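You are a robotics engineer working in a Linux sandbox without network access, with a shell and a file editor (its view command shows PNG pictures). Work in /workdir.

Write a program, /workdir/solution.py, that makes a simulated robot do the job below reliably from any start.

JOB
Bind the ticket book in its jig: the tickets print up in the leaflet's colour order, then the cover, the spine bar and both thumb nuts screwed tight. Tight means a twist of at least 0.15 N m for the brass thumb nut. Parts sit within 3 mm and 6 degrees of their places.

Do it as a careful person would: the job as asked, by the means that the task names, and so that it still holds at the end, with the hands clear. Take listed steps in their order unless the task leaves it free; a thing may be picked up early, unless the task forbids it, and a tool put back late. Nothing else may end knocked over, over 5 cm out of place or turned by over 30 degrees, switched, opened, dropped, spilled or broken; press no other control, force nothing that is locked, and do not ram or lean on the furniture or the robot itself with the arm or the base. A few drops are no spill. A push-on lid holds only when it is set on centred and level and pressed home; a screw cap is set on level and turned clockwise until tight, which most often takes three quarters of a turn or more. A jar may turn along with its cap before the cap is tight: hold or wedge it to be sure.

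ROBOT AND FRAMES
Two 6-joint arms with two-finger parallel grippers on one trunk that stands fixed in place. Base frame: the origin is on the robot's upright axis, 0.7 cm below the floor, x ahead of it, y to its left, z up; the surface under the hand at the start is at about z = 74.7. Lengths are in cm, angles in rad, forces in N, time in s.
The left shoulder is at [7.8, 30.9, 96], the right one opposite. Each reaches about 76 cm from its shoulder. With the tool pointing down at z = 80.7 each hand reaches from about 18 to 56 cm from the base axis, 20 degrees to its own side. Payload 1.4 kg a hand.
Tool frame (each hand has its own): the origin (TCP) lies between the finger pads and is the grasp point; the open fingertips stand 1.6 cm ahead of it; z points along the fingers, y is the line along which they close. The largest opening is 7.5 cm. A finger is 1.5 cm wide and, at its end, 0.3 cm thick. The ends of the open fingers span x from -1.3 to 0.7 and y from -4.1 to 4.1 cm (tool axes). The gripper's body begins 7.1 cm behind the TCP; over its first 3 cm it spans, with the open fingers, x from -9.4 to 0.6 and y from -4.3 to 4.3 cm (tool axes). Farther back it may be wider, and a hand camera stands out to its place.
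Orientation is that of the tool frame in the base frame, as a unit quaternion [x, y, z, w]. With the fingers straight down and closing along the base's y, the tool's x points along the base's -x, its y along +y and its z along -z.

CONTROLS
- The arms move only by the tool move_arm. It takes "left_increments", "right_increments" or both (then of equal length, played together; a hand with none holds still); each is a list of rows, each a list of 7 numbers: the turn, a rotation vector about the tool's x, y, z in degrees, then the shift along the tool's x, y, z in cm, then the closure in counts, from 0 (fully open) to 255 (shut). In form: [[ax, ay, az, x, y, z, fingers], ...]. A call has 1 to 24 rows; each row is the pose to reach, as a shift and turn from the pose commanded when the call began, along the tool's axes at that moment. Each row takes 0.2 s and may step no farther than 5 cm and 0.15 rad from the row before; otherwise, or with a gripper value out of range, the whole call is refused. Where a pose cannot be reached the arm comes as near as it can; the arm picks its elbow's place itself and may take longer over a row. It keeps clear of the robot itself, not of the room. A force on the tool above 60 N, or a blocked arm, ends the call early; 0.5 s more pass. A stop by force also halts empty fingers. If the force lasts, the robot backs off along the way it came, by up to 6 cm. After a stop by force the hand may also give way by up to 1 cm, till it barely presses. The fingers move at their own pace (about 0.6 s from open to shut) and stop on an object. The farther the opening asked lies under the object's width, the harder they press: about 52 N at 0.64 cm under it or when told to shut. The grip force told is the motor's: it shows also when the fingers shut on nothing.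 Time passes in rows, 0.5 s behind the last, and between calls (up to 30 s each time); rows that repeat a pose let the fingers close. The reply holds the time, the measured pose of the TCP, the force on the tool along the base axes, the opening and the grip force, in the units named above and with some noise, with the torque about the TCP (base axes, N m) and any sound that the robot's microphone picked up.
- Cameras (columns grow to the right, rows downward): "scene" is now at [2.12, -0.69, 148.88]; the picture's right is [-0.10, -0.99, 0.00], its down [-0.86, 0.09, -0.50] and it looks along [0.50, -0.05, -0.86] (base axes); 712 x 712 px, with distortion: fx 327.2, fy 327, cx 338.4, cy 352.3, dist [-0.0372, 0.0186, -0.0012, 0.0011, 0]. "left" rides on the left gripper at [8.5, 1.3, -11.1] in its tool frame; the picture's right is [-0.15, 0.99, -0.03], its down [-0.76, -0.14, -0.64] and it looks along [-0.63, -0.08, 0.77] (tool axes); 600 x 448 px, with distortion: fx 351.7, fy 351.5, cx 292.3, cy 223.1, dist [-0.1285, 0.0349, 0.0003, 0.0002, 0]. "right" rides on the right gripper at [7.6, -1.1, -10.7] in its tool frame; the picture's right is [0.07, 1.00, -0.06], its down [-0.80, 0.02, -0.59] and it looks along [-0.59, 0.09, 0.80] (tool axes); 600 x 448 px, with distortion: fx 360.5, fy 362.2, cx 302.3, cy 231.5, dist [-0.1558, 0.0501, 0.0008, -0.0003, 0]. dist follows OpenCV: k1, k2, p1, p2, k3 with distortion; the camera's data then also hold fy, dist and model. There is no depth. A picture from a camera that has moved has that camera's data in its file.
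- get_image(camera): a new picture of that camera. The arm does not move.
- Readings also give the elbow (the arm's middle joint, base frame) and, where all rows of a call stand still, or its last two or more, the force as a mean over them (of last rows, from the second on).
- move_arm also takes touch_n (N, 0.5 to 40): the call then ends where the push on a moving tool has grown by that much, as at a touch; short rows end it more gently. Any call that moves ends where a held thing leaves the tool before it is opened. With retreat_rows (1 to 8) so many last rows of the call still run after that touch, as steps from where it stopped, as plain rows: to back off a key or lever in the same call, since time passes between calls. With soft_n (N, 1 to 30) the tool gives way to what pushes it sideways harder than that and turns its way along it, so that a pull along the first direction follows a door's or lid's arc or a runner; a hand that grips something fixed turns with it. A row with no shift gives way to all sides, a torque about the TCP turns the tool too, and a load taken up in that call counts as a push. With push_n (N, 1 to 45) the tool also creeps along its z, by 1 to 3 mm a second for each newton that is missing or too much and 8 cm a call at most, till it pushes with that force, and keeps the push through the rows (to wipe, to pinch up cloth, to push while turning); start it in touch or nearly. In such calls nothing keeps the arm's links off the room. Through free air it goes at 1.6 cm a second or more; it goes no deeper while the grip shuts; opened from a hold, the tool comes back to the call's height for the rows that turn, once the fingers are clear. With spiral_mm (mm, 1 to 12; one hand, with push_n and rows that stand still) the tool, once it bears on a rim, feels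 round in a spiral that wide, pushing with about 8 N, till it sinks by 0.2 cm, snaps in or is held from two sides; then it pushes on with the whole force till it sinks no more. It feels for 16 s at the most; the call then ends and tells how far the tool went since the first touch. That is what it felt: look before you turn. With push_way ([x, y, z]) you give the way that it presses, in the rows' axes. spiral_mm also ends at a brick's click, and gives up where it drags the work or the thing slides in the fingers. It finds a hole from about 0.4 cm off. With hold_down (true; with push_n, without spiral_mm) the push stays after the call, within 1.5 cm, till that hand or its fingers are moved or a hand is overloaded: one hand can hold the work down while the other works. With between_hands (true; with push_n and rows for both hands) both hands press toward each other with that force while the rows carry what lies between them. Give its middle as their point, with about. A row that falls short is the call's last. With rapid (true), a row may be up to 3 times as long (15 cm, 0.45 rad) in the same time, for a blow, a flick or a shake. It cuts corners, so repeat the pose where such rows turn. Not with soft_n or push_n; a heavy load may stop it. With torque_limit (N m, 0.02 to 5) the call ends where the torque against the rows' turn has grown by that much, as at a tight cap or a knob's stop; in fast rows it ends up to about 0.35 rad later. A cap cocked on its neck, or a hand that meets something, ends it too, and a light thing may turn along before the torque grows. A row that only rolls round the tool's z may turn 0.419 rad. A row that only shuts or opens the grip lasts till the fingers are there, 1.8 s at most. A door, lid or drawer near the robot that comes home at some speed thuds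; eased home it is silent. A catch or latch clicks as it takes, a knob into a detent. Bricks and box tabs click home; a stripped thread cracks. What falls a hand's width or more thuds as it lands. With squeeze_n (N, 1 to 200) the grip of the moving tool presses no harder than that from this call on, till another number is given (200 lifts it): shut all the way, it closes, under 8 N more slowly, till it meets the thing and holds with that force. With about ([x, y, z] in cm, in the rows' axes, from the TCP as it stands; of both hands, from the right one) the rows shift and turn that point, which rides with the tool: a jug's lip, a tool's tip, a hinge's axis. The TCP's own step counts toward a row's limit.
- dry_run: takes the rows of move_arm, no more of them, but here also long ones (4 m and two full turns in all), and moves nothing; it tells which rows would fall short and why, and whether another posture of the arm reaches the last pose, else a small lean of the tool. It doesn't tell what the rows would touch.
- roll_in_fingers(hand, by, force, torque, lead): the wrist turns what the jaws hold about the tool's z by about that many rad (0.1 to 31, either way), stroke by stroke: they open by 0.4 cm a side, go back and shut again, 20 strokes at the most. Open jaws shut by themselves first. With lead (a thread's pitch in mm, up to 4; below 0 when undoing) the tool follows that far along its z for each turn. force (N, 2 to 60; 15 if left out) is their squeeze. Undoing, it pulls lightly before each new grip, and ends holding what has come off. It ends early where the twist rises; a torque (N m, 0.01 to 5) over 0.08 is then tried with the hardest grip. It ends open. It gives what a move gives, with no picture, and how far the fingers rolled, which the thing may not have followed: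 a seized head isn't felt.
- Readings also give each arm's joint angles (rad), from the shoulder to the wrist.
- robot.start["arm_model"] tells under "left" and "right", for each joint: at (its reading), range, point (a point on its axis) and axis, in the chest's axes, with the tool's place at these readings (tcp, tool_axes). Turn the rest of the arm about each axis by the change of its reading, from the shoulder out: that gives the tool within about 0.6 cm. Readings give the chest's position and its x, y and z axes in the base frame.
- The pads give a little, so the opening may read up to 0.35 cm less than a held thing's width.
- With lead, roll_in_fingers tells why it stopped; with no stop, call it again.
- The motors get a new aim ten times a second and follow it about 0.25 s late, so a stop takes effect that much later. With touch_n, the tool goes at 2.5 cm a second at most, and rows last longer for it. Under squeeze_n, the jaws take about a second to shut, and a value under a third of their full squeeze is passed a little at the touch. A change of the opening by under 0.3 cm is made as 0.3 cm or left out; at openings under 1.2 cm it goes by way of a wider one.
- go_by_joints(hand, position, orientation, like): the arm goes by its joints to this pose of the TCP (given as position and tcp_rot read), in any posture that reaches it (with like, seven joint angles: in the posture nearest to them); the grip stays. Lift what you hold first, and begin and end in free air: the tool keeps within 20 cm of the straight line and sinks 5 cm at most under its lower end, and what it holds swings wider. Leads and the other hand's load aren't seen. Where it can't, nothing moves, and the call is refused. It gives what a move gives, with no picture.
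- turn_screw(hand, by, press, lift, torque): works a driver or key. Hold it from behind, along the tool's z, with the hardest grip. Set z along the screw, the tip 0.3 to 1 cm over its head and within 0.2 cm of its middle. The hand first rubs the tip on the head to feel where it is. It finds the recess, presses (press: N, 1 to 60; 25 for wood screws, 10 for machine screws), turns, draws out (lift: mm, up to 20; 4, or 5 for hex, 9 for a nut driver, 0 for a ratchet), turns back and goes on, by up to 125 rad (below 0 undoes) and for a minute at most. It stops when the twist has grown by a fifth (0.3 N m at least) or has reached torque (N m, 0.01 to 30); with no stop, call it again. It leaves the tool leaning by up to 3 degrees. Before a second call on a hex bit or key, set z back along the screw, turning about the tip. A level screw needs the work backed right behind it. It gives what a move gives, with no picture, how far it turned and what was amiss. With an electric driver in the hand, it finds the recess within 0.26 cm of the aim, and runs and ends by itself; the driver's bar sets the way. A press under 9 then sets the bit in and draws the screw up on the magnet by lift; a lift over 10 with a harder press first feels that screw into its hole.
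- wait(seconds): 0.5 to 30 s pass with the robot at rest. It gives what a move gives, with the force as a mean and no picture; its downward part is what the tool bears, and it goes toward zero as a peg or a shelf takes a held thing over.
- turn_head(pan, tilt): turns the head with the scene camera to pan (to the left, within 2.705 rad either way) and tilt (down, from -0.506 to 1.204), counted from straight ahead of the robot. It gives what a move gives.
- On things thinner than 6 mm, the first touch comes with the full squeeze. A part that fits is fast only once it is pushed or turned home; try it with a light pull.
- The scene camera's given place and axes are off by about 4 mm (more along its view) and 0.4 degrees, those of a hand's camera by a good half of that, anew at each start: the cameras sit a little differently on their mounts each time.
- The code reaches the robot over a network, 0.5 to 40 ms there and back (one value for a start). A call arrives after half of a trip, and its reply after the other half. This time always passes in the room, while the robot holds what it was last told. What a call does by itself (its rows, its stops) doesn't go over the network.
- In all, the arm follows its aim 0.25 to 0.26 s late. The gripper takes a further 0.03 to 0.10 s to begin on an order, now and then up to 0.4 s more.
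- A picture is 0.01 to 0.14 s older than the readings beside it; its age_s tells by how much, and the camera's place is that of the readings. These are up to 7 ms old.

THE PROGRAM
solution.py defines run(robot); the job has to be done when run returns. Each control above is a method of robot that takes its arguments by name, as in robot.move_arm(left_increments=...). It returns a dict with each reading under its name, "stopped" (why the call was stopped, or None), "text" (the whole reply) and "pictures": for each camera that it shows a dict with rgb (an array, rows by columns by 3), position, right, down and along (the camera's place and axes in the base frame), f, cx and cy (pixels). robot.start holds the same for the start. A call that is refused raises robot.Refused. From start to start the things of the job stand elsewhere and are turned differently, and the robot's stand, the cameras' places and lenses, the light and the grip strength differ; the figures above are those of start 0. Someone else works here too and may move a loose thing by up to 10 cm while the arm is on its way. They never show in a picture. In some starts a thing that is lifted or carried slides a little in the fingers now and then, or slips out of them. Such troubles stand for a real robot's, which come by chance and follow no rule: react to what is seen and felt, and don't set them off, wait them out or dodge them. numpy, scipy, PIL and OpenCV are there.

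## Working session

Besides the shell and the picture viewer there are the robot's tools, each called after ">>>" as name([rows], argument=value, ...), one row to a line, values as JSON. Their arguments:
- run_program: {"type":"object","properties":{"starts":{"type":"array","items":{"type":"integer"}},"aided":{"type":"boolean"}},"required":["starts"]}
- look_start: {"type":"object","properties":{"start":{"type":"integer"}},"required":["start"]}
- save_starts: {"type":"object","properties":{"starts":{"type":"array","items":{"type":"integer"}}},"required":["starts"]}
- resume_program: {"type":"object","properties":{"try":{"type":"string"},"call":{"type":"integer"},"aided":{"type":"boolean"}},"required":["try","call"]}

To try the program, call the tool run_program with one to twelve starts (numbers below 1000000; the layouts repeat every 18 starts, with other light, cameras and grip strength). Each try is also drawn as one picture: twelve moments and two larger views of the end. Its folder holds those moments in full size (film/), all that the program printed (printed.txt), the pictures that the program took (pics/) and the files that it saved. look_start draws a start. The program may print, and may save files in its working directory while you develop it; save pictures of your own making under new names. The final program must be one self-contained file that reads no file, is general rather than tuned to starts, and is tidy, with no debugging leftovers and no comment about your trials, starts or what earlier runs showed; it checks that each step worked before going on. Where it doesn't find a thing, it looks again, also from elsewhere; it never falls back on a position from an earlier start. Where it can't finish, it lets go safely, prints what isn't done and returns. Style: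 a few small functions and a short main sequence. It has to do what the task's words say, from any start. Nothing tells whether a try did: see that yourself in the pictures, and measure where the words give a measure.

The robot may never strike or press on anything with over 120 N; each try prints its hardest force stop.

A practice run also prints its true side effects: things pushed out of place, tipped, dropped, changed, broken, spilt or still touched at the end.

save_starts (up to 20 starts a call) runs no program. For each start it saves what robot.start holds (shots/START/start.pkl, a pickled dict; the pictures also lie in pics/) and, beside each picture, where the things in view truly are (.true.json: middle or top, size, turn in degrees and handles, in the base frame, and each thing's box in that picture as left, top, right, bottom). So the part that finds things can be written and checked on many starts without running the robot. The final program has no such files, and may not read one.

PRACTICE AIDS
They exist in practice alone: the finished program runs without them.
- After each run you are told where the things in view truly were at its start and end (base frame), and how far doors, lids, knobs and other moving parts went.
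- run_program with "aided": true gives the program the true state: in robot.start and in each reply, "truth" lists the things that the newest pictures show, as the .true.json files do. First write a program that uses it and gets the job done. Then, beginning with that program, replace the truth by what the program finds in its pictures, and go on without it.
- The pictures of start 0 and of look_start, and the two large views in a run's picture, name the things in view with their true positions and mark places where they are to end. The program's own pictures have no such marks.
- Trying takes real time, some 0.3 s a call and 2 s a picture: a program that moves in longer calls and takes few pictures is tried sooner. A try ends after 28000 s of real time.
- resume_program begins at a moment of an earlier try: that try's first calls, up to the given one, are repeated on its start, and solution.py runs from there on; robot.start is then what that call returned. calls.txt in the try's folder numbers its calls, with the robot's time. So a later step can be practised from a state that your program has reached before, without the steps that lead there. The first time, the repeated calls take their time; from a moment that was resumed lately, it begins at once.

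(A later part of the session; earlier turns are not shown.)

```bash
cd /workdir; cat src/90_job.py
```

```text
# ---------------------------------------------------------------- handling a part

def pinches(arm, part):
    """Whether the jaws stand as far apart as they do on this part."""
    return -0.55 < arm.opening - part.width * arm.board.cell < part.width / 6


def refit(view, part, guess, level_known=False):
    """The pose of a part that should be close to a guess, and how well the picture bears it out."""
    if part.kind == "nut":
        pose, score = fit_nut([view], guess, (0.5, 0.5, 0, 0, 0), (9, 9, 1, 1, 1))
        return score, frame(guess[:3, :3], pose[:3, 3])
    freedom = [0.3, 1, 0.5, 0.2, 0.1, 0.1] if part.is_card and not level_known else FLAT
    fits = [fit_part(view, part, guess, freedom, (40, 28, 18, 11, 6, 3, 2)[skip:]) for skip in (4, 2, 0)]
    return max(((support(agreement), pose) for pose, agreement in fits), key=first)


class Hold:
    """A part in a hand; `held` is its pose in the tool's frame."""

    def __init__(self, arm, part, held):
        self.arm, self.part, self.held = arm, part, held

    def pose(self):
        return self.arm.tool() @ self.held

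    def tool_for(self, pose, rise=0.0):
        return shifted(pose, z=rise) @ inverse(self.held)

    def depth(self):
        """How far below the posts' tips the holes are, for the one that is highest."""
        return POSTS[0, 2] - apply(self.pose(), self.part.holes - [0, 0, self.part.thick])[:, 2].max()

    def check(self, level=None):
        """Looks whether the part has slid in the fingers; `level` is the height of its underside, where known."""
        if not pinches(self.arm, self.part):
            raise Trouble(f"the {self.part.name} isn't between the fingers")
        view, guess = self.arm.look(), self.pose()
        if level is not None:
            guess = shifted(guess, z=level - apply(guess, self.part.mouth)[2])
        score, pose = refit(view, self.part, guess, level is not None)
        slid = abs(apply(pose, self.part.holes) - apply(guess, self.part.holes)).max() > 0.14
        if level is not None or score < 0.7 or slid: dev("    held", dev_pose(pose), round(score, 2), "moved", deg(twist_between(self.pose(), pose)), self.arm.opening)  # DEV
        dev_mark(self.part, pose)  # DEV
        if score > 0.5 and (slid or level is not None):
            self.held = inverse(self.arm.tool()) @ pose
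        return self.pose()


def pick(bench, part, move):
    """Takes a part, looking again on the way down whether it still lies there."""
    grasp, arm, pose = move.grasp, move.grasp.arm, move.start
    part.failures.append(grasp_pose(part, pose, grasp))
    bench.take(arm)
    arm.grip(opening_for(part, grasp))
    arm.travel(shifted(grasp_pose(part, pose, grasp), z=2.6))
    for rise, slack in ((1.3, ROUGH), (0, CLOSE), (0, CLOSE)):
        seen = measure(arm.look(), part, pose)
        if seen is not None:
            part.pose, seen = seen, min(part.twins(seen), key=lambda twin: abs(twin - pose)[:3, :3].max())
        if seen is None or abs(twist_between(pose, seen) / ROUGH).max() > 5:
            raise Trouble(f"the {part.name} doesn't lie as it did")
        if abs(twist_between(pose, seen) / ROUGH).max() > 0.5: dev("  SHIFTED", deg(twist_between(pose, seen)))  # DEV
        pose = seen
        arm.settle(shifted(grasp_pose(part, pose, grasp), z=rise), slack)
    if grip_depth(part, pose, grasp) < 0.3 if part.is_card else grasp.tip:
        arm.dip(0.6)
        arm.grip(opening_for(part, grasp) - 0.6)
        arm.dip(0.6)
    arm.grip(0)
    dev("  gripped", arm.opening, deg(twist_between(grasp_pose(part, pose, grasp), arm.tool())))  # DEV
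    part.misses += [] if pinches(arm, part) else [pose]
    bench.hold = Hold(arm, part, inverse(arm.tool()) @ grasp_pose(part, pose, grasp) @ gripped(part, pose, grasp))
    bench.hold.check(apply(pose, part.mouth)[2])
    arm.lift()
    part.failures.clear()
    return bench.hold


def let_go(bench):
    """Opens the fingers and lifts the hand clear."""
    hold, bench.hold = bench.hold, None
    hold.part.pose = hold.pose()
    hold.arm.grip(hold.part.width * hold.arm.board.cell + 1.6)
    hold.arm.lift()


def set_down(bench, spot):
    """Lays the held part down on a spot."""
    hold = bench.hold
    hold.arm.travel(hold.tool_for(lay_down(bench, hold.part, hold.arm, hold.held, spot)[1], 2.2))
    hold.check()
    _, pose = lay_down(bench, hold.part, hold.arm, hold.held, spot)
    hold.arm.settle(hold.tool_for(pose), ROUGH * [1, 1, 0.4, 1, 1, 1], tries=4, free=False)
    dev("  set down", dev_pose(hold.pose()), "for", dev_pose(pose))  # DEV
    let_go(bench)


def put_away(bench):
    """Frees the hand: what it still holds is laid down on a clear spot."""
    hold = bench.hold
    try:
        if pinches(hold.arm, hold.part) and not caught(hold):
            hold.arm.lift()
            spots = [(cost + lay_down(bench, hold.part, hold.arm, hold.held, spot)[0], spot)
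                     for cost, spot in stopovers(bench, hold.part)]
            set_down(bench, min(spots, key=first)[1])
    except Trouble as trouble:
        print(f"While laying the {hold.part.name} down: {trouble}.")
    if bench.hold:
        let_go(bench)


# ---------------------------------------------------------------- onto the posts

def book_follows(before, after, post):
    """Whether the book has gone along with the camera between two pictures."""
    points = np.array([[x, y, BAR_TOP - SIZES["bar"][2] * (abs(x - post[0]) > 0.75)]
                       for x in np.arange(2.2, 7.7, 0.06) for y in np.arange(-6.1, 6.1, 0.06)])
    eye = before.pose[:3, 3]
    points = points[np.linalg.norm(np.cross(points - eye, unit(post + [0, 0, 0.5] - eye)), axis=1) > 1.6]
    points = points[before.sees(before.project(points)) & after.sees(after.project(points))]
    was, image = sample(blur(before.log, 1), before.project(points)), blur(after.log, 1)
    if_moved, if_still = (np.std(sample(image, view.project(points)) - was, 0).mean() for view in (before, after))
    dev("    pull", round(np.linalg.norm(before.project(points) - after.project(points), axis=1).mean(), 1), "moved", round(if_moved, 3), "still", round(if_still, 3), after.pose[:3, 3] - before.pose[:3, 3])  # DEV
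    return if_moved < if_still


def caught(hold):
    """Whether the held part is a nut that the thread holds: pulled lightly, it stays or takes the book along."""
    arm = hold.arm
    if hold.part.kind != "nut" or hold.depth() < -0.3 or not in_jig(hold.pose()[:3, 3]):
        return False
    before, start = arm.look(), arm.tool()
    for count in range(7):
        if arm.tool()[2, 3] < start[2, 3] + 0.16:
            arm.dip(arm.tool()[2, 3] - start[2, 3] - 0.22 - 0.12 * count)
    dev("    pulled", round(arm.tool()[2, 3] - start[2, 3], 2))  # DEV
    if arm.tool()[2, 3] > start[2, 3] + 0.08 and not book_follows(before, arm.look(), hold.part.posts[0]):
        return False
    arm.dip(arm.tool()[2, 3] - start[2, 3] + 0.2)
    arm.settle(shifted(start, z=-0.05), CLOSE, tries=4, free=False)
    return True


def hover(hold, goal):
    """Brings the held part to where the shoulder alone would lift it from the goal."""
    arm = hold.arm
    for rise in (1.4, 0.7, 0.7)[int(hold.depth() > -1.2):]:
        hold.check()
        lifted = arm.joints_for(hold.tool_for(goal)) + np.eye(6)[1] * rise / arm.slopes()[2, 1]
        arm.settle(arm.tool(lifted), HOVER, tries=4)


def aim(hold, goal):
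    """Lines the holes up just over the posts with the wrist, so that the shoulder will bring them down on them."""
    arm, mouth, is_nut = hold.arm, frame(origin=hold.part.mouth), hold.part.kind == "nut"
    joints = [1, 3, 4] if is_nut else [1, 3, 4, 5]
    weight = np.array([1, 1, 1, 0, 0, abs(hold.part.holes[0, 1])])
    for slack in np.linspace(0.03, 0.06, 16):
        error, step = twist_between(hold.check() @ mouth, goal @ mouth), np.zeros(6)
        slopes = arm.slopes(apply(hold.held, hold.part.mouth)) * weight[:, None]
        step[joints] = np.linalg.lstsq(slopes[:, joints], error * weight, rcond=None)[0]
        misses, height = np.linalg.norm((slopes * step)[[0, 1, 5]], axis=0) * [0, 0, 0, 1, 1, 1], -error[2]
        if DEV.get("aim"): dev("      aiming", round(height, 2), misses[3:])  # DEV
        if is_nut and height < 0.15:
            break
        if misses.max() > slack * (1 + 2 * (height > 0.55)) and height > 0.07:
            arm.kick(0.85 * step * (misses > 0.8 * slack))
        elif not 0.07 < height < 0.55:
            arm.dip(height - 0.35, free=True)
        else:
            break
    dev("    aim", round((slack - 0.03) / 0.03 * 15), deg(-error), misses[3:])  # DEV
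    if misses.max() > 0.25 and not is_nut:
        raise Trouble(f"the {hold.part.name} can't be lined up with the posts")


def goes_on(hold):
    """Lowers the part by the shoulder; tells whether the posts have entered its holes."""
    arm, enough = hold.arm, 0.17 if hold.part.kind == "nut" else 0.3
    for count in range(4):
        arm.dip(0.6 - min(hold.depth(), 0.2))
        hold.check()
        dev("    depth", round(hold.depth(), 2), dev_pose(hold.pose()), arm.reply[arm.hand + "_contact_force"])  # DEV
        if hold.depth() > enough:
            if abs(apply(hold.pose(), hold.part.mouth) - hold.part.posts.mean(0))[:2].max() > 0.7:
                raise Trouble(f"the {hold.part.name} has come down beside the posts")
            return True
        if count and hold.depth() < enough / 2:
            break
    if not hold.part.is_card:
        hold.check(POSTS[0, 2])
    return False


def bites(hold):
    """Lowers a nut onto its post and gives it a first turn; tells whether the thread has taken it."""
    sunk = goes_on(hold)
    turn_nut(hold, yaw_of(hold.pose()) - np.linspace(5, FIRST_TURN, 4), push=0.3)
    return sunk or caught(hold)


def land(bench):
    """Sets the held part on the posts; where it comes to rest on their tips, tries again a little to the side."""
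    hold = bench.hold
    for offset in np.r_[np.zeros((2, 3)), 0.08 * circle(6), 0.16 * circle(10)]:
        cost, goal = finish(bench, hold.part, hold.arm, hold.held)
        if cost == np.inf:
            raise Trouble(f"the {hold.part.name} has turned too far in the fingers")
        if abs(twist_between(hold.pose(), goal) / ROUGH).max() > 15:
            hold.arm.travel(hold.tool_for(goal, 1.6))
        hover(hold, shifted(goal, *offset))
        aim(hold, shifted(goal, *offset))
        if bites(hold) if hold.part.kind == "nut" else goes_on(hold):
            dev("  LANDED", int(np.linalg.norm(offset) * 100), offset)  # DEV
            return goal
    raise Trouble(f"the {hold.part.name} doesn't go onto the posts")


def slide_down(hold, goal):
    """Lowers a part along the posts as far as the fingertips stay above the jig and the stack."""
    tips = fingertips(hold.arm, hold.tool_for(goal), hold.arm.opening)[:, 2].min()
    way = min(tips - max(hold.part.level, JIG_WALL) - 0.1, POSTS[0, 2] - hold.part.level - 0.1)
    if way > hold.depth():
        hold.arm.follow([hold.tool_for(goal, -depth) for depth in np.arange(way, hold.depth(), -0.3)[::-1]])
    dev("  lowered", round(way, 2), dev_pose(hold.pose()), hold.arm.reply[hold.arm.hand + "_contact_force"])  # DEV


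def on_posts(part):
    """Whether the part, as it was last seen, has a post in each hole."""
    holes = apply(part.pose, part.holes - [0, 0, part.thick])
    return all(min(np.linalg.norm((holes - post)[:, :2], axis=1)) < 0.45 for post in part.posts) and (
        holes[:, 2].max() < POSTS[0, 2])


def seated(view, part):
    """Whether a picture shows the part in its place."""
    score, pose = refit(view, part, shifted(part.home, z=0.3 * (part.kind == "nut")))
    dev("  seated?", dev_pose(pose), round(score, 2), "home", dev_pose(part.home)); dev_mark(part, pose)  # DEV
    if part.kind == "nut":
        return score > 0.45 and abs(pose - part.home).max() < 0.85
    off = abs(apply(pose, part.holes) - apply(part.home, part.holes)).max()
    return score > 0.42 and off < 0.3 and tilt_of(pose) < 6 and looks_right(view, part, pose)


# ---------------------------------------------------------------- work with the shut fingers

def point_at(bench, choices, rise):
    """Brings the shut fingertips over the easiest of these (arm, pose) choices; gives its arm and tool pose."""
    tools = [(arm, pose @ frame(origin=(0, 0, -1.65))) for arm, pose in choices]
    cost, arm, tool = min(((bench.strain(arm, tool, SHUT_HAND) + tilt_of(tool) / 20, arm, tool) for arm, tool in tools),
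                          key=first)
    if cost == np.inf:
        raise Trouble("neither hand reaches that far")
    dev("  point at", arm.hand, round(cost, 1), dev_pose(tool))  # DEV
    bench.take(arm)
    arm.grip(0)
    arm.travel(shifted(tool, z=rise))
    arm.look()
    return arm, tool


def press_down(bench, height):
    """Pushes a part that has stuck on the posts down to a height, between the posts."""
    spot, rise = [*POSTS.mean(0)[:2], height], POSTS[0, 2] + 1.5 - height
    arm, tool = point_at(bench, [(arm, hand_pose(spot, bearing(arm, spot), lean))
                                 for arm, lean in product(bench.arms, LEANS)], rise)
    arm.follow([shifted(tool, z=z) for z in np.linspace(rise, -0.5, 10)])
    dev("  pressed", round(arm.tool()[2, 3] - tool[2, 3], 2), arm.reply[arm.hand + "_contact_force"])  # DEV
    arm.lift()


def draw_nearer(bench, nut):
    """Rakes a nut that lies too far off for a grasp toward the shoulder, with the hand tipped outward."""
    def behind(arm, side, lean, tip):
        yaw = bearing(arm, nut.pose[:3, 3])
        spot = nut.pose[:3, 3] + turn("z", yaw) @ [nut.width / 2 + 0.7 + tip / 70, 0, 0.4 - nut.pose[2, 3]]
        return arm, hand_pose(spot, yaw + 90 * side, lean, -side * tip)

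    arm, tool = point_at(bench, [behind(*c) for c in product(bench.arms, (1, -1), (0, -8), range(20, 40, 2))], 3)
    for rise, slack in ((1.5, ROUGH), (1.0, CLOSE), (0, CLOSE)):
        arm.settle(shifted(tool, z=rise), slack)
        arm.look()
    inward = -turn("z", bearing(arm, nut.pose[:3, 3]))[:2, 0]
    arm.follow([shifted(tool, *(inward * step)) for step in np.linspace(0.3, 4.8, 16)])
    dev("  raked to", dev_pose(arm.tool()), arm.look() and "")  # DEV
    arm.lift()


# ---------------------------------------------------------------- the thumb nuts

def turn_nut(hold, yaws, push=0.0, **options):
    """Turns the held nut about its post through these yaws; gives the twist that stopped it or that is left."""
    top = [*hold.part.posts[0, :2], hold.pose()[2, 3] - push]
    through = hold.arm.follow([hold.tool_for(frame(turn("z", yaw), top)) for yaw in yaws], **options)
    dev("  turned", dev_pose(hold.pose()), hold.arm.opening, hold.arm.reply[hold.arm.hand + "_contact_force"], hold.arm.twist)  # DEV
    return hold.arm.twist if through else TIGHT


def feel_twist(hold, enough):
    """Turns the held nut on in small steps till it resists enough; gives the greatest twist that was felt."""
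    twist = 0.0
    for yaw in yaw_of(hold.pose()) - np.arange(4, 64, 4):
        if twist <= enough:
            twist = max(twist, turn_nut(hold, [yaw]))
    return twist


def screw(bench, nut, twist=0.0):
    """Turns a nut on its post, stroke by stroke, till a slow turn shows that it is tight.

    Where the pads keep slipping round a stiff nut, the twist that counts as proof is lowered toward STIFF."""
    grasp, yaws = turning_plan(bench, nut)
    arm, top, turned, proof = grasp.arm, nut.home[:3, 3] + [0, 0, 0.05], 0, TIGHT
    tools = [grasp_pose(nut, frame(turn("z", yaw), top), grasp) for yaw in yaws]
    bench.take(arm)
    arm.grip(3.6)
    arm.travel(shifted(tools[0], z=2))
    while turned < 360 * MOST_TURNS:
        arm.look()
        arm.settle(tools[0], CLOSE * [1, 1, 1.3, 1, 1, 3])
        slow = twist > STIFF
        try:
            arm.grip(0, HARD_SQUEEZE)
            if not pinches(arm, nut):
                raise Trouble("the nut isn't on its post")
            hold = Hold(arm, nut, inverse(arm.tool()) @ frame(turn("z", yaw_of(arm.tool()) - grasp.way), top))
            twist = feel_twist(hold, proof) if slow else turn_nut(hold, yaws[1:], torque_limit=TIGHT)
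            arm.play([arm.q])
        finally:
            arm.grip(3.6, HARD_SQUEEZE)
        if slow and twist > proof:
            return arm.lift()
        if slow and twist > STIFF:
            proof = max(proof - 0.03, STIFF)
        reached = np.argmin([abs(twist_between(arm.tool(), tool)[5]) for tool in tools])
        arm.follow([shifted(tool, z=0.7) for tool in [tools[reached]] + tools[reached::-1]])
        turned += max(yaws[0] - yaws[reached], 45)
    raise Trouble("the nut turns without coming tight")


# ---------------------------------------------------------------- the job

def advance(bench, part):
    """Brings a part one move nearer to its place; tells whether it is there now."""
    if part.pose is not None and in_jig(part.pose[:3, 3]):
        if any(seated(scout(bench, part.home[:3, 3], aside), part) for aside in (0, 25, -25)):
            return True
    view = find(bench, part)
    if on_posts(part):
        press_down(bench, min(part.home[2, 3], BAR_TOP))
        return False
    move = plan(bench, part, view)
    if move.cost == np.inf:
        if part.kind != "nut" or floor_under(part.pose[:3, 3]) < 0:
            raise Trouble(f"no hand can bring the {part.name} to the posts")
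        draw_nearer(bench, part)
        return False
    hold = pick(bench, part, move)
    if not move.final:
        set_down(bench, move.goal)
        return False
    goal = land(bench)
    if part.kind != "nut":
        slide_down(hold, goal)
    let_go(bench)
    return part.kind == "nut" or seated(hold.arm.look(), part)


def fit_on(bench, part):
    """Puts one part on the book, starting again from wherever it lies if a step fails."""
    for _ in range(MOST_MOVES):
        try:
            if advance(bench, part):
                return screw(bench, part) if part.kind == "nut" else None
        except Trouble as trouble:
            print(f"Trying again: {trouble}.")
            dev_trouble(trouble)  # DEV
            if bench.hold:
                put_away(bench)
    raise Trouble(f"the {part.name} can't be fitted")


def parts_in_order(colours):
    parts, level = [], BACK_TOP
    for name in colours + ["cover", "bar"]:
        parts.append(Part(name, POSTS, level, parts[-1].name if parts else "back"))
        level += parts[-1].thick
    return parts + [Part("nut", post[None], level, "bar") for post in POSTS]


def run(robot):
    bench, to_do = Bench(robot), parts_in_order(list(TICKETS))
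    try:
        bench.get_ready()
        to_do = parts_in_order(bench.order)
        first_nut = to_do[-2]
        while to_do:
            dev_step(bench, to_do[0])  # DEV
            fit_on(bench, to_do[0])
            to_do.pop(0)
        screw(bench, first_nut, twist=TIGHT)
    except Trouble as trouble:
        print(f"Stopped: {trouble}. Not done: {', '.join(part.name for part in to_do) or 'the last check'}.")
    with suppress(Trouble):
        if bench.hold:
            put_away(bench)
        bench.take(None)
```

```bash
cd /workdir; cat src/60_arm.py; sed -n 1,200p src/55_find.py
```

```text
# ---------------------------------------------------------------- moving and looking with one arm

class Trouble(Exception):
    """A step has not worked."""


def finger_outline(opening):
    """The outlines of the two fingers in the tool frame."""
    return [(FINGER + [0, opening / 2, 0]) * [1, sign, 1] for sign in (1, -1)]


class Arm:
    """One arm. Poses handed in and out are true tool poses in the board's frame."""

    def __init__(self, robot, hand, board):
        self.robot, self.hand, self.board = robot, hand, board
        self.side = 1 if hand == "left" else -1
        self.note(robot.start)
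        self.command = forward(self.side, self.q)
        self.closure, self.twist = 0, 0.0
        self.mount = None
        self.offsets, self.residue = np.zeros(6), np.zeros(6)
        self.kicks = KICKS.copy()

    def note(self, reply):
        self.reply = reply
        self.q = read_joints(reply, self.hand, self.side)
        self.opening = reply[self.hand + "_grip_width"]

    def true_pose(self, q, offsets):
        sag = -SAG * forward(self.side, q, True)[1][2]
        return forward(self.side, q + offsets + sag)

    def tool(self, q=None):
        return nudged(self.board.from_base(self.true_pose(self.q if q is None else q, self.offsets)), self.residue)

    def joints_for(self, pose):
        q = backward(self.side, self.board.to_base(nudged(pose, -self.residue)))[0] - self.offsets
        return q + SAG * forward(self.side, q, True)[1][2]

    def rest(self):
        """Makes the place where the arm stands its commanded pose, from which all rows are counted."""
        pose = forward(self.side, self.q)
        with suppress(self.robot.Refused):
            self.note(self.robot.go_by_joints(hand=self.hand, position=pose[:3, 3].tolist(),
                                              orientation=Rot.from_matrix(pose[:3, :3]).as_quat().tolist(),
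                                              like=self.reply[self.hand + "_joint angles"]))
            self.command = pose
        if self.command is not pose: dev("  REST REFUSED")  # DEV

    def send(self, poses, **options):
        """One call of move_arm through these commanded poses; gives the reason why it was stopped, or None."""
        steps = [inverse(self.command) @ pose for pose in poses]
        rows = [np.r_[Rot.from_matrix(step[:3, :3]).as_rotvec(degrees=True), step[:3, 3]].round(5).tolist()
                + [self.closure] for step in steps]
        try:
            reply = self.robot.move_arm(**{self.hand + "_increments": rows}, **options)
        except self.robot.Refused as refusal:
            raise Trouble(f"a move was refused ({refusal})") from None
        self.note(reply)
        self.command, self.twist = poses[-1], reply[self.hand + "_torque"][2]
        if reply["stopped"]:
            dev("stopped", reply["stopped"], reply[self.hand + "_contact_force"], reply[self.hand + "_torque"])  # DEV
            self.command = forward(self.side, self.q)
            self.rest()
        return reply["stopped"]

    def play(self, path, **options):
        """Plays joint positions, one a row; a row that is too long is split. Tells whether it got through."""
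        poses = [self.command]
        for q in path:
            step = twist_between(poses[-1], forward(self.side, q))
            count = int(max(np.linalg.norm(step[:3]) / 4.8, np.linalg.norm(step[3:]) / 0.148)) + 1
            poses += [nudged(poses[-1], step * (i + 1) / count) for i in range(count)]
        for begin in range(1, len(poses), 24):
            stopped = self.send(poses[begin:begin + 24], **options)
            if stopped and not options:
                raise Trouble(stopped)
            if stopped:
                return False
        if abs(path[-1] - self.q).max() > 0.035:
            if abs(path[-1] - self.q).max() > 0.06: dev("  resync", (path[-1] - self.q) * 1000)  # DEV
            self.rest()
        return True

    def glide(self, *poses, stride=3.8):
        """Goes through poses by the joints, so that neither the hand nor what it holds sinks between them."""
        path = [self.q]
        for pose in poses:
            start, goal = path[-1], self.joints_for(pose)
            ends = [forward(self.side, q) for q in (start, goal)]
            step = twist_between(*ends)
            count = int(max(np.linalg.norm(step[:3]) / stride, np.linalg.norm(step[3:]) / 0.13)) + 1
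            for share in np.arange(1, count + 1) / count:
                q = start + share * (goal - start)
                pose, jacobian = forward(self.side, q, True)
                dip = 6 * min(np.linalg.norm(pose[2, :3] - end[2, :3]) for end in ends)
                q[1] += max(ends[0][2, 3] + share * step[2] + dip - pose[2, 3], 0) / jacobian[2, 1]
                path.append(q)
        self.play(path[1:] + path[-1:])
        self.rest()

    def travel(self, pose):
        """Goes up, across and down to a pose."""
        start, end = (within_reach(self, raised(p, TRAVEL_HEIGHT)) for p in (self.tool(), pose))
        self.glide(start, end, pose)

    def follow(self, poses, **options):
        """Keeps closely to a run of poses, one a row, by leading each joint as far as its friction holds it back."""
        path = np.array([self.q] + [self.joints_for(pose) for pose in poses])
        rows = path[1:] + FRICTION * np.clip(np.diff(path, axis=0) / 0.002, -1, 1)
        return self.play([*rows, rows[-1], path[-1]], **options)

    def lift(self):
        """Draws the hand straight up, clear of what is beside the fingers."""
        self.follow([within_reach(self, shifted(self.tool(), z=rise)) for rise in (0.3, 0.7, 1.2, 1.8, 2.5, 3.2)])
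        self.rest()

    def slopes(self, point=(0, 0, 0)):
        """How a point that is given in the tool's frame shifts and turns with each joint."""
        slopes = np.kron(np.eye(2), self.board.pose[:3, :3].T) @ forward(self.side, self.q, True)[1]
        slopes[:3] = slopes[:3] / self.board.cell + np.cross(slopes[3:].T, self.tool()[:3, :3] @ point).T
        return slopes

    def kick(self, step, free=True):
        """Moves joints by a small step: a brief overshoot of the command gets each past its friction."""
        before, way = self.q, np.sign(step)
        slots = (way > 0).astype(int), np.arange(6)
        push = np.minimum(abs(step) * KICK_GAIN, abs(step) + 0.015) + self.kicks[slots]
        self.play([before + way * push, before + step])
        dev_kick(self, step, way * push, self.q - before)  # DEV
        short = np.clip(way * (before + step - self.q), -0.005, 0.005) * free / (1 + abs(step) / 0.01)
        self.kicks[slots] = np.clip(self.kicks[slots] + short, 0.4 * KICKS[slots], 2.2 * KICKS[slots])

    def dip(self, depth, free=False):
        """Lowers the hand a little by the shoulder alone; it presses lightly on what it meets."""
        self.kick(np.eye(6)[1] * -depth / self.slopes()[2, 1], free)

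    def settle(self, pose, slack, tries=8, free=True):
        """Brings the tool to within `slack` of a nearby pose; the last bit with as few joints as will do."""
        for count in range(tries):
            error = twist_between(self.tool(), pose)
            rows = int(abs(error / ROUGH).max() / 1.3)
            if np.all(abs(error) < slack):
                return
            if count % 3 == 2:
                self.rest()
            if rows > 1:
                self.follow([nudged(self.tool(), error * (row + 1) / rows) for row in range(rows)])
                continue
            slopes = self.slopes() / slack[:, None]
            for joints in ([3, 4, 5], [2, 3, 4, 5], [1, 3, 4, 5], [0, 3, 4, 5], [1, 2, 3, 4, 5], list(range(6))):
                step = np.zeros(6)
                step[joints] = np.linalg.lstsq(slopes[:, joints], error / slack, rcond=None)[0]
                if abs(error / slack - slopes @ step).max() < 0.8:
                    break
            self.kick(step * (abs(slopes * step).max(0) > 0.25), free)
        if tries == 8: dev("  UNSETTLED", deg(twist_between(self.tool(), pose)))  # DEV

    def grip(self, opening, squeeze=SQUEEZE):
        if opening and abs(opening - self.opening) < 0.1:
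            return
        self.closure = int(round(255 * np.clip(1 - opening / 7.5, 0, 1)))
        for _ in range(3):
            if not self.send([self.command] * 3, squeeze_n=squeeze):
                return

    def camera_in_tool(self):
        return frame(self.mount[:3, :3], self.mount[:3, 3] / self.board.cell)

    def snap(self):
        return View(self.robot.get_image(camera=self.hand)["pictures"][self.hand])

    def hide_gripper(self, view):
        """Marks the pixels that show the gripper itself."""
        view.pose = self.mount
        mask = np.zeros(view.free.shape, np.uint8)
        body = np.array([[0.7, y, z] for z, way in ((-7.0, 1), (-9.5, -1)) for y in way * np.linspace(-6, 6, 13)])
        for outline in finger_outline(self.opening) + [body]:
            cv2.fillPoly(mask, [np.round(view.project(outline)).astype(np.int32)], 1)
        view.free = cv2.dilate(mask, np.ones((9, 9))) == 0

    def look(self):
        """A picture from this hand, placed by the grid; it also corrects where the tool is taken to be."""
        view = self.snap()
        self.hide_gripper(view)
        expected = view.pose = self.tool() @ self.camera_in_tool()
        view.placed = locate_on_grid(view, 0.6) and np.all(abs(twist_between(expected, view.pose)) < SURPRISE)
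        if view.placed:
            modelled = self.board.from_base(self.true_pose(self.q, self.offsets))
            self.residue = twist_between(modelled, view.pose @ inverse(self.camera_in_tool()))
        else:
            view.pose = expected
        dev_view(self, view, expected)  # DEV
        return view


# ---------------------------------------------------------------- calibration

def mount_by_fingers(views, mount):
    """Corrects the camera's place on the hand by where the open fingers show in its pictures."""
    points, ways = [], []
    for outline in finger_outline(7.5):
        for start, end, count in zip(outline[1:], outline[2:], (24, 8, 2, 2, 8, 12, 24)):
            points += [start + (end - start) * (i + 0.5) / count for i in range(count)]
            ways += [end - start] * count
    view, points = views[0], np.array(points)
    view.pose = mount
    across = unit(view.project(points + 0.01 * np.array(ways)) - view.project(points))[:, ::-1] * [1, -1]
    images = [blur(v.rgb.astype(np.float32), 0.6) for v in views]

    def contrast(shifts):
        pixels = view.project(points + shifts[:, None])
        return sum(np.sqrt(np.linalg.norm(sample(image, pixels + across) - sample(image, pixels - across), axis=2))
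                   for image in images).mean(1)

    shift, _ = best_on_lattice(contrast, (0, 0, 0), (0.7, 0.45, 0.8), (15, 13, 15), 3)
    return frame(mount[:3, :3], mount[:3, 3] - shift)


def match_overview(view, overview):
    """The grid repeats every five cells: moves view.pose to where the picture agrees best with the overview."""
    colourful = [np.minimum(np.linalg.norm(chroma(blur(v.log, 1.0) - v.board_colour), axis=2), 0.4)
                 for v in (view, overview)]
    values, points, seen = view.from_above(colourful[0], (0, 0), BOARD / 2 + 3, 0.5, 0.8)
    shifts = [np.array([x, y, 0]) for x in (0, -5, 5) for y in (0, -5, 5)]
    errors = [np.mean(abs(values[seen] - sample(colourful[1], overview.project(points[seen] + shift))))
              for shift in shifts]
    view.pose = frame(view.pose[:3, :3], view.pose[:3, 3] + shifts[np.argmin(errors)])


def hand_pose(place, yaw, lean=0.0, tip=0.0):
    """A tool pose with the fingers down, turned by yaw, leant about their closing line and tipped across it."""
    return frame(turn("z", yaw) @ turn("x", tip) @ turn("y", lean) @ DOWN, place)


def within_reach(arm, pose):
    """The pose, drawn in toward the arm's shoulder as far as it has to be."""
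    shoulder = arm.board.from_base(frame(origin=ARM_BASE * [1, arm.side, 1]))[:3, 3]
    way = unit((shoulder - pose[:3, 3])[:2])
    nearer = (shifted(pose, *(way * step)) for step in np.arange(0, 30, 0.4))
    return next((p for p in nearer if backward(arm.side, arm.board.to_base(p))[1] > 0.5), pose)


def parking_place(board, side):
    return 24, 0.7 * board.values[1] + 37 * side, 96


def park(arm):
    """Takes the hand up and aside, out of the way of the other arm and of the scene camera."""
    home = arm.board.from_base(frame(DOWN, parking_place(arm.board, arm.side)))
    if np.linalg.norm(twist_between(arm.tool(), home)[:3]) > 3:
        arm.travel(home)


def raised(pose, height):
    return frame(pose[:3, :3], (*pose[:2, 3], max(pose[2, 3], height)))


def survey(arm, overview):
    """Looks at the arm's half of the board from several poses; gives joint readings and the views placed."""
    shots = []
    for x, y, z, yaw, lean in SURVEY:
        arm.glide(within_reach(arm, hand_pose((x, arm.side * y, z), -arm.side * yaw, lean)))
        arm.play([arm.q])
        shots.append((arm.q, arm.snap()))
    park(arm)
    mounts = np.array([inverse(forward(arm.side, q)) @ view.read for q, view in shots])
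    mount = frame(Rot.from_matrix(mounts[:, :3, :3]).mean().as_matrix(), mounts[:, :3, 3].mean(0))
    arm.mount = mount_by_fingers([view for _, view in shots], mount)
    placed = []
    for q, view in shots:
        arm.hide_gripper(view)
        view.pose = arm.tool(q) @ arm.camera_in_tool()
        if locate_on_grid(view, 2.0):
            match_overview(view, overview)
            placed.append((q, view))
    if len(placed) < 2:
        raise Trouble(f"the {arm.hand} camera can't make out the board's grid")
    return placed


def calibrate(arms, surveys):
    """Fits the board's pose and size and each joint's zero error to the surveys."""
    guess = arms[0].board.values

    def misfit(values):
        board, errors = Board(*values[:5]), []
        for arm, shots, offsets in zip(arms, surveys, values[5:].reshape(2, 6)):
            errors += [twist_between(board.from_base(arm.true_pose(q, offsets) @ arm.mount), view.pose)
                       for q, view in shots]
        return np.r_[np.ravel(errors / np.repeat([0.11, 0.004], 3)), values[5:] / 0.03,
                     (values[:5] - guess) / [0.8, 0.7, 0.8, 0.6, 0.015]]

    fit = least_squares(misfit, np.r_[guess, np.zeros(12)], loss="soft_l1", f_scale=2, x_scale="jac")
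    dev("calibrated", fit.x[:4], round(fit.x[4], 4), [len(s) for s in surveys], "rms", fit.fun[:-17].std().round(2), abs(fit.fun).max().round(1))  # DEV
    for arm, offsets in zip(arms, fit.x[5:].reshape(2, 6)):
        arm.board, arm.offsets = Board(*fit.x[:5]), offsets


def brassiness(view):
    relative = blur(view.log, 0.7) - view.board_colour
    return (relative @ np.float32([0.55, 0.2, -0.75])).astype(np.float32)


def likeness(view, part):
    """How like the part each pixel is in colour."""
    if part.kind == "nut":
        return np.clip(brassiness(view), 0, 1.2)
    colours = describe_colour(blur(view.shade, 0.8) - view.board_colour)
    dark = ramp(-colours[..., 2], -0.45, -0.1) if part.kind == "bar" else 1
    return (dark * ramp(-colour_gap(colours, COLOURS[part.name]), -1.9, -0.6)).astype(np.float32)


def hole_pairs(view, part, like, step=0.1):
    """Rough poses of a part, with scores, from pairs of dark spots in its colour that lie apart like its holes."""
    (grey, points, seen), (like, _, _) = (view.from_above(image, (0, 0), BOARD / 2 + 9, step, part.thick)
                                          for image in (blur(view.log.mean(2), 0.8), like))
    ring = cv2.circle(np.zeros((11, 11), np.uint8), (5, 5), 5, 1)
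    depth = (cv2.erode(grey * seen, ring) - grey) * (cv2.filter2D(like, -1, ring / ring.sum()) > 0.3)
    spots = sorted(np.argwhere((depth > 0.15) & (depth == cv2.dilate(depth, np.ones((9, 9))))),
                   key=lambda spot: -depth[tuple(spot)])
    found, eye = [], view.pose[:3, 3]
    for pair in combinations(spots[:12], 2):
        one, other = (points[tuple(spot)] for spot in pair)
        scale = np.ptp(part.holes[:, 1]) / np.linalg.norm(one - other)
        between = like[tuple(np.linspace(*pair, 20)[2:-2].astype(int).T)]
        if 0.8 < scale < 1.2:
            yaw = np.degrees(np.arctan2(other[1] - one[1], other[0] - one[0])) + 90
            found.append((2 * np.percentile(between, 20), frame(turn("z", yaw), eye + scale * ((one + other) / 2 - eye))))
    return found


def sightings(view, part, heights, least, step=0.25):
    """Rough poses of a part in a picture, by its colour and outline; the likeliest comes first."""
    like = likeness(view, part)
    found = hole_pairs(view, part, like) if part.kind == "bar" else []
    span = np.arange(-round((part.length / 2 + 1.5) / step), round((part.length / 2 + 1.5) / step) + 1) * step
    patch = np.stack(np.meshgrid(span, span, [0], indexing="ij"), -1)[:, :, 0]
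    for height in heights:
        values, points, seen = view.from_above(like, (0, 0), BOARD / 2 + 9, step, height)
        layers = np.dstack([values * seen, seen]).astype(np.float32)
        for yaw in range(0, 1 if part.kind == "nut" else 180, 10):
            local = patch @ turn("z", yaw)
            outside = part.distance(local)
            label = (part.kind == "cover") & np.all(abs(local) < [0.7, 3.8, 1], -1)
            inner, outer = (cv2.filter2D(layers, -1, zone / zone.sum(), borderType=cv2.BORDER_CONSTANT)
                            for zone in ((outside < -0.1) & ~label, (abs(outside - 0.7) < 0.35) | label))
            score = inner[..., 0] / np.maximum(inner[..., 1], 0.6) - outer[..., 0] / np.maximum(outer[..., 1], 0.1)
            for _ in range(6):
                best = np.unravel_index(score.argmax(), score.shape)
                found.append((score[best], frame(turn("z", yaw), points[best])))
                cv2.circle(score, (int(best[1]), int(best[0])), int(2.5 / step), -1, -1)
    kept = []
    for score, pose in sorted(found, key=lambda item: -item[0]):
        apart = all(np.linalg.norm(pose[:2, 3] - other[:2, 3]) > 0.3 * part.length + 1 for other in kept)
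        if score > least and apart and not (part.kind == "nut" and near_a_post(view, pose[:3, 3])):
            kept.append(pose)
    return kept


def near_a_post(view, point):
    """Whether the line of sight to a point passes the top of a post, where brass is no loose nut."""
    eye = view.pose[:3, 3]
    return np.linalg.norm(np.cross(POSTS - eye, unit(point - eye)), axis=1).min() < 1.0


def looks_right(view, part, pose):
    """Whether the thing at a pose has this part's colour; the cover has a pale label, and the bar is darker."""
    middle = np.array([[x, y, 0] for x in (-1.6, -0.8, 0.1) for y in np.linspace(-3.8, 3.8, 20)])
    colours = []
    for points in (part.plain, middle):
        pixels = view.project(apply(pose, points))
        if view.sees(pixels).sum() < 4:
            return False
        shade = np.median(sample(view.shade, pixels[view.sees(pixels)]), 0)
        colours.append(describe_colour(shade - view.board_colour))
    view.colours = colours  # DEV
    (own, label), stacked = colours, in_jig(pose[:3, 3])
    gap = colour_gap(own, COLOURS[part.name])
    if part.kind == "bar":
        return gap < 2.5 and own[2] < (-0.15 if stacked else 0.3)
    rivals = [part.beneath] if stacked else list(TICKETS) if part.kind == "ticket" else []
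    labelled = label[1] < 0.6 * own[1] and label[2] > own[2] + 0.1
    return (gap < 3 and labelled == (part.kind == "cover")
            and all(gap <= colour_gap(own, COLOURS[rival]) for rival in rivals))


def recognise(view, part, guess, least=0.95):
    """The pose of a card or the bar near a rough guess, or None; lying flat on something, if it may be."""
    def fit(start, freedom, reaches, bonus):
        pose, agreement = fit_part(view, part, start, freedom, reaches)
        sunk = pose[2, 3] < floor_under(pose[:3, 3]) + part.thick - 0.8
        return support(agreement) + 0.5 * support(agreement[part.on_hole]) + bonus - sunk, pose

    levels = [floor_under(guess[:3, 3])] + [RAIL_TOP] * part.is_card + [part.level] * in_jig(guess[:3, 3])
    places = [view.on_level(view.project(guess[:3, 3]), level + part.thick)[0] for level in levels]
    fits = [fit(frame(turn("z", yaw_of(guess) + half), place), FLAT, (16, 10, 6, 3, 2), 0.1)
            for place in places for half in (0, 180)[:1 + part.is_card]]
    fits += [fit(start, [1, 1, 1, 0.2, 0.2 if part.is_card else 0.003, 0.2], reaches, 0)
             for start in (max(fits, key=first)[1], guess, guess @ frame(turn("z", 180)))
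             for reaches in ((8, 4, 2), (26, 18, 12, 7, 4, 2))]
    score, pose = max(fits, key=first)
    view.fits = np.array([f[0] for f in fits]), pose  # DEV
    return pose if score > least and looks_right(view, part, pose) else None


def nut_outline(view, centres, axes):
    """For nuts with these middles and axes: pixels round each outline, and the way out there."""
    sight = unit(centres[0] - view.pose[:3, 3])
    across = unit(np.cross(sight, view.pose[:3, 1]))
    outward = circle(24) @ [across, np.cross(sight, across), sight]
    along = (axes @ outward.T)[..., None]
    points = (centres[:, None] + 0.77 * unit(outward - along * axes[:, None])
              + 0.4 * np.tanh(12 * along) * axes[:, None] + 0.1 * outward)
    return view.project(points), view.project(centres[0] + outward) - view.project(centres[0])


def hole_darkness(view, centres, axes):
    """For nuts with these middles and axes: how clearly the face that is in view shows a dark hole."""
    facing = axes @ unit(view.pose[:3, 3] - centres[0])
    holes = centres + 0.5 * np.sign(facing)[:, None] * axes
    rings = holes[:, None] + 0.5 * unit(np.cross(axes[:, None], circle(6) @ view.pose[:3, :3].T))
    red = blur(view.log[..., 0], 1.2)
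    fall = sample(red, view.project(rings)) - sample(red, view.project(holes))[:, None]
    return np.tanh(fall / 0.5).mean(1) * ramp(abs(facing), 0.15, 0.4)


def fit_nut(views, guess, reach, counts, hole=0.0):
    """Fits a nut's middle, tilt and way of tilt to its outline; gives its pose and how clear the outline is.

    `hole` is the weight of the hole, which tells a nut on its face from one on its rim."""
    images = [brassiness(view) for view in views]

    def clearness(candidates, gap):
        tilt, way = np.radians(candidates[:, 3:].T)
        axes, total = np.c_[np.sin(tilt) * np.sin(way), -np.sin(tilt) * np.cos(way), np.cos(tilt)], 0
        for view, image in zip(views, images):
            pixels, outward = nut_outline(view, candidates[:, :3], axes)
            fall = sample(image, pixels - gap * outward) - sample(image, pixels + gap * outward)
            total += np.tanh(fall / 0.35).mean(1) + (hole and hole * hole_darkness(view, candidates[:, :3], axes))
        return total / len(views)

    tilt = np.degrees(np.arctan2(guess[2, 1], guess[2, 2]))
    values = np.r_[apply(guess, [0, 0, -0.5]), tilt, np.degrees(np.arctan2(guess[1, 0], guess[0, 0]))]
    values, _ = best_on_lattice(lambda c: clearness(c, 0.22), values, reach, counts, 2)
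    values, score = best_on_lattice(lambda c: clearness(c, 0.09), values, np.minimum(reach, [0.15] * 3 + [12, 20]),
                                    np.minimum(counts, 5), 3)
    return frame(turn("z", values[4]) @ turn("x", values[3]), values[:3]) @ frame(origin=[0, 0, 0.5]), score


# ---------------------------------------------------------------- the leaflet

def leaflet_pixels(view, stances, spots):
    """Pixels of spots on the leaflet (cm to the right and up) for stances: its foot, yaw and lean."""
    yaw, lean = np.radians(stances[:, 3:].T)
    right = np.c_[np.sin(yaw), -np.cos(yaw), 0 * yaw]
    up = np.c_[np.cos(yaw) * np.sin(lean), np.sin(yaw) * np.sin(lean), np.cos(lean)]
    return view.project(stances[:, None, :3] + spots[:, :1] * right[:, None] + spots[:, 1:] * up[:, None])


def read_leaflet(view, board):
    """The ticket colours in the order of the leaflet's panels, and its pose in the base frame; or None."""
    view.pose = view.read
    panels = np.array([[8.05 * (i % 5 - 2), 22.4 - 8.5 * (i // 5)] for i in range(1, 9)])
    steps = np.array([[-2, 0.4, -1, 2.3], [2, -0.4, 2, 1.6], [-2, -1.8, -2.5, -3.7], [2, -2.6, 4, -1],
                      [-2.3, 0.3, -4.1, 0.6], [2.2, -0.4, 3.9, 0.3]])
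    drawings = np.array([[-8, 5, -11, 6], [0, 4, 3, 3], [-4, 4, -7, 1.5], [-4, 6, 0, 8.3], [6, 5, 3.3, 5],
                         [18, 3, 20.4, 3], [18, 7, 17, 8.7], [-16, 21, -16, 24.5], [16.3, 14.4, 16.3, 16]])
    pairs = np.concatenate([np.tile(panel, 2) + steps for panel in panels] + [drawings] * 3)
    paper = blur(view.log, 0.7).min(2)

    def contrast(stances):
        inked, blank = (sample(paper, leaflet_pixels(view, stances, spots)) for spots in (pairs[:, :2], pairs[:, 2:]))
        return np.tanh((blank - inked) / 0.4).mean(1)

    start = [*board.to_base(frame(origin=(24, 0, 1)))[:3, 3], board.values[3], 33]
    stance, _ = best_on_lattice(contrast, start, (12, 26, 0, 24, 0), (21, 45, 1, 13, 1), 2)
    stance, score = best_on_lattice(contrast, stance, (1.5, 1, 2, 2, 6), (5,) * 5, 3)
    costs = []
    for panel in panels[:len(TICKETS)]:
        ticket, blank = (np.median(sample(view.shade, leaflet_pixels(view, stance[None], panel + spots))[0], 0)
                         for spots in (np.linspace([-2, 0.5], [2, -0.3], 9), np.linspace([-2, 2.4], [2, 1.8], 9)))
        costs.append([colour_gap(describe_colour(ticket - blank), colour) for colour in TICKETS.values()])
        DEV.setdefault("leaf", []).append(describe_colour(ticket - blank))  # DEV
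    dev("leaflet", stance, round(score, 2), np.min(costs, 1))  # DEV
    panel, ticket = linear_sum_assignment(np.square(costs))
    if score < 0.7 or np.array(costs)[panel, ticket].max() > 2:
        return None
    return [list(TICKETS)[i] for i in ticket], frame(turn("z", stance[3]) @ turn("y", stance[4]), stance[:3])
```

```bash
cd /workdir; grep -n "def turning_plan" -A25 src/80_plan.py; cat my/tru.py; cat my/brief.py; ls runs | tail -20
```

```text
167:def turning_plan(bench, nut):
168-    """The grasp that turns a nut on its post farthest in one stroke, and the yaws of that stroke."""
169-    options = []
170-    for grasp in (Grasp(arm, 90, lean) for arm in bench.arms for lean in (0, 12, 24, -12, -24, -34, -44)):
171-        yaws = bearing(grasp.arm, nut.posts[0]) - grasp.way + np.arange(112.5, -113, -7.5)
172-        easy = [bench.strain(grasp.arm, grasp_pose(nut, nut.home @ frame(turn("z", yaw)), grasp)) < 0.4 for yaw in yaws]
173-        runs = np.split(yaws, np.flatnonzero(np.logical_not(easy)))
174-        stroke = max(runs, key=len)[1:]
175-        stroke = stroke[max(len(stroke) - STROKE_ROWS, 0) // 2:][:STROKE_ROWS]
176-        options.append((len(stroke) - abs(grasp.lean) / 8, grasp, stroke))
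177-    return max(options, key=first)[1:]
# usage: tru.py RUN a b names : true positions (cells, board frame, relative to start of back)
from dev import *
run=sys.argv[1]; a,b=map(int,sys.argv[2:4]); names=sys.argv[4:]
L=pickle.load(open(f'/workdir/runs/{run}/log.pkl','rb'))['views']
B=next(x for v in L for x in v['truth'] if 'project' in x['name']); sc=B['size'][0]/80
T=Board(*B['centre'][:2],B['foot_top_z'][0]+sc,B['yaw']+90,sc)
for v in L:
    if a<=v['call']<=b:
        o=[]
        for x in v['truth']:
            if short(x) in names:
                P=T.from_base(frame(turn('z',x['yaw']+90),x['centre']))
                if short(x)!='nut' or np.linalg.norm(P[:2,3]-v['tool'][:2,3])<6: o.append(f"{short(x)} {P[:3,3]} {yaw_of(P):.0f} z{(np.array(x['foot_top_z'])-T.values[2])/sc}")
        print(v['call'],v['hand'][0],int(v['placed']),apply(v['tool'],[0,0,1.2]),round(yaw_of(v['tool'])),[p[:3,3] for n,p in v['marks']][:1],*o)
import sys,glob,re
for d in sorted(glob.glob(f'/workdir/runs/{sys.argv[1]}_*'),key=lambda d:int(d.split('start')[1])):
    o=f"{d.split('/')[-1]}(L{int(d.split('start')[1])%18}):"; n=0
    for l in open(d+'/dev.txt'):
        w=l.split()
        if len(w)<3: continue
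        if w[1]=='turned': n+=1; last=l.split()[-1].strip('[]') or l.split()[-2]; continue
        if n and w[1] in('==','real','TROUBLE'): o+=f' t{n}:{last}'; n=0
        if w[1]=='==': o+=' |'+w[4][:3]
        elif w[1]=='plan': o+=f' {w[4][0]}{w[6].strip(",")}'+('' if 'True' in l else '>')
        elif w[1]=='LANDED': o+=f'#{w[2]}'
        elif w[1]=='TROUBLE': o+=f' T{w[0]}'
        elif w[1]=='view': o+='?'
        elif w[1]=='real': o+=f' || {w[0]} {w[3]}s'
        elif 'Error' in l: o+=' ERR'
    print(o)
032_start39
032_start40
032_start41
032_start42
033_start43
033_start44
033_start45
033_start46
033_start47
033_start48
033_start49
033_start50
033_start51
033_start52
033_start53
033_start54
034_start44
034_start47
034_start49
034_start53
```

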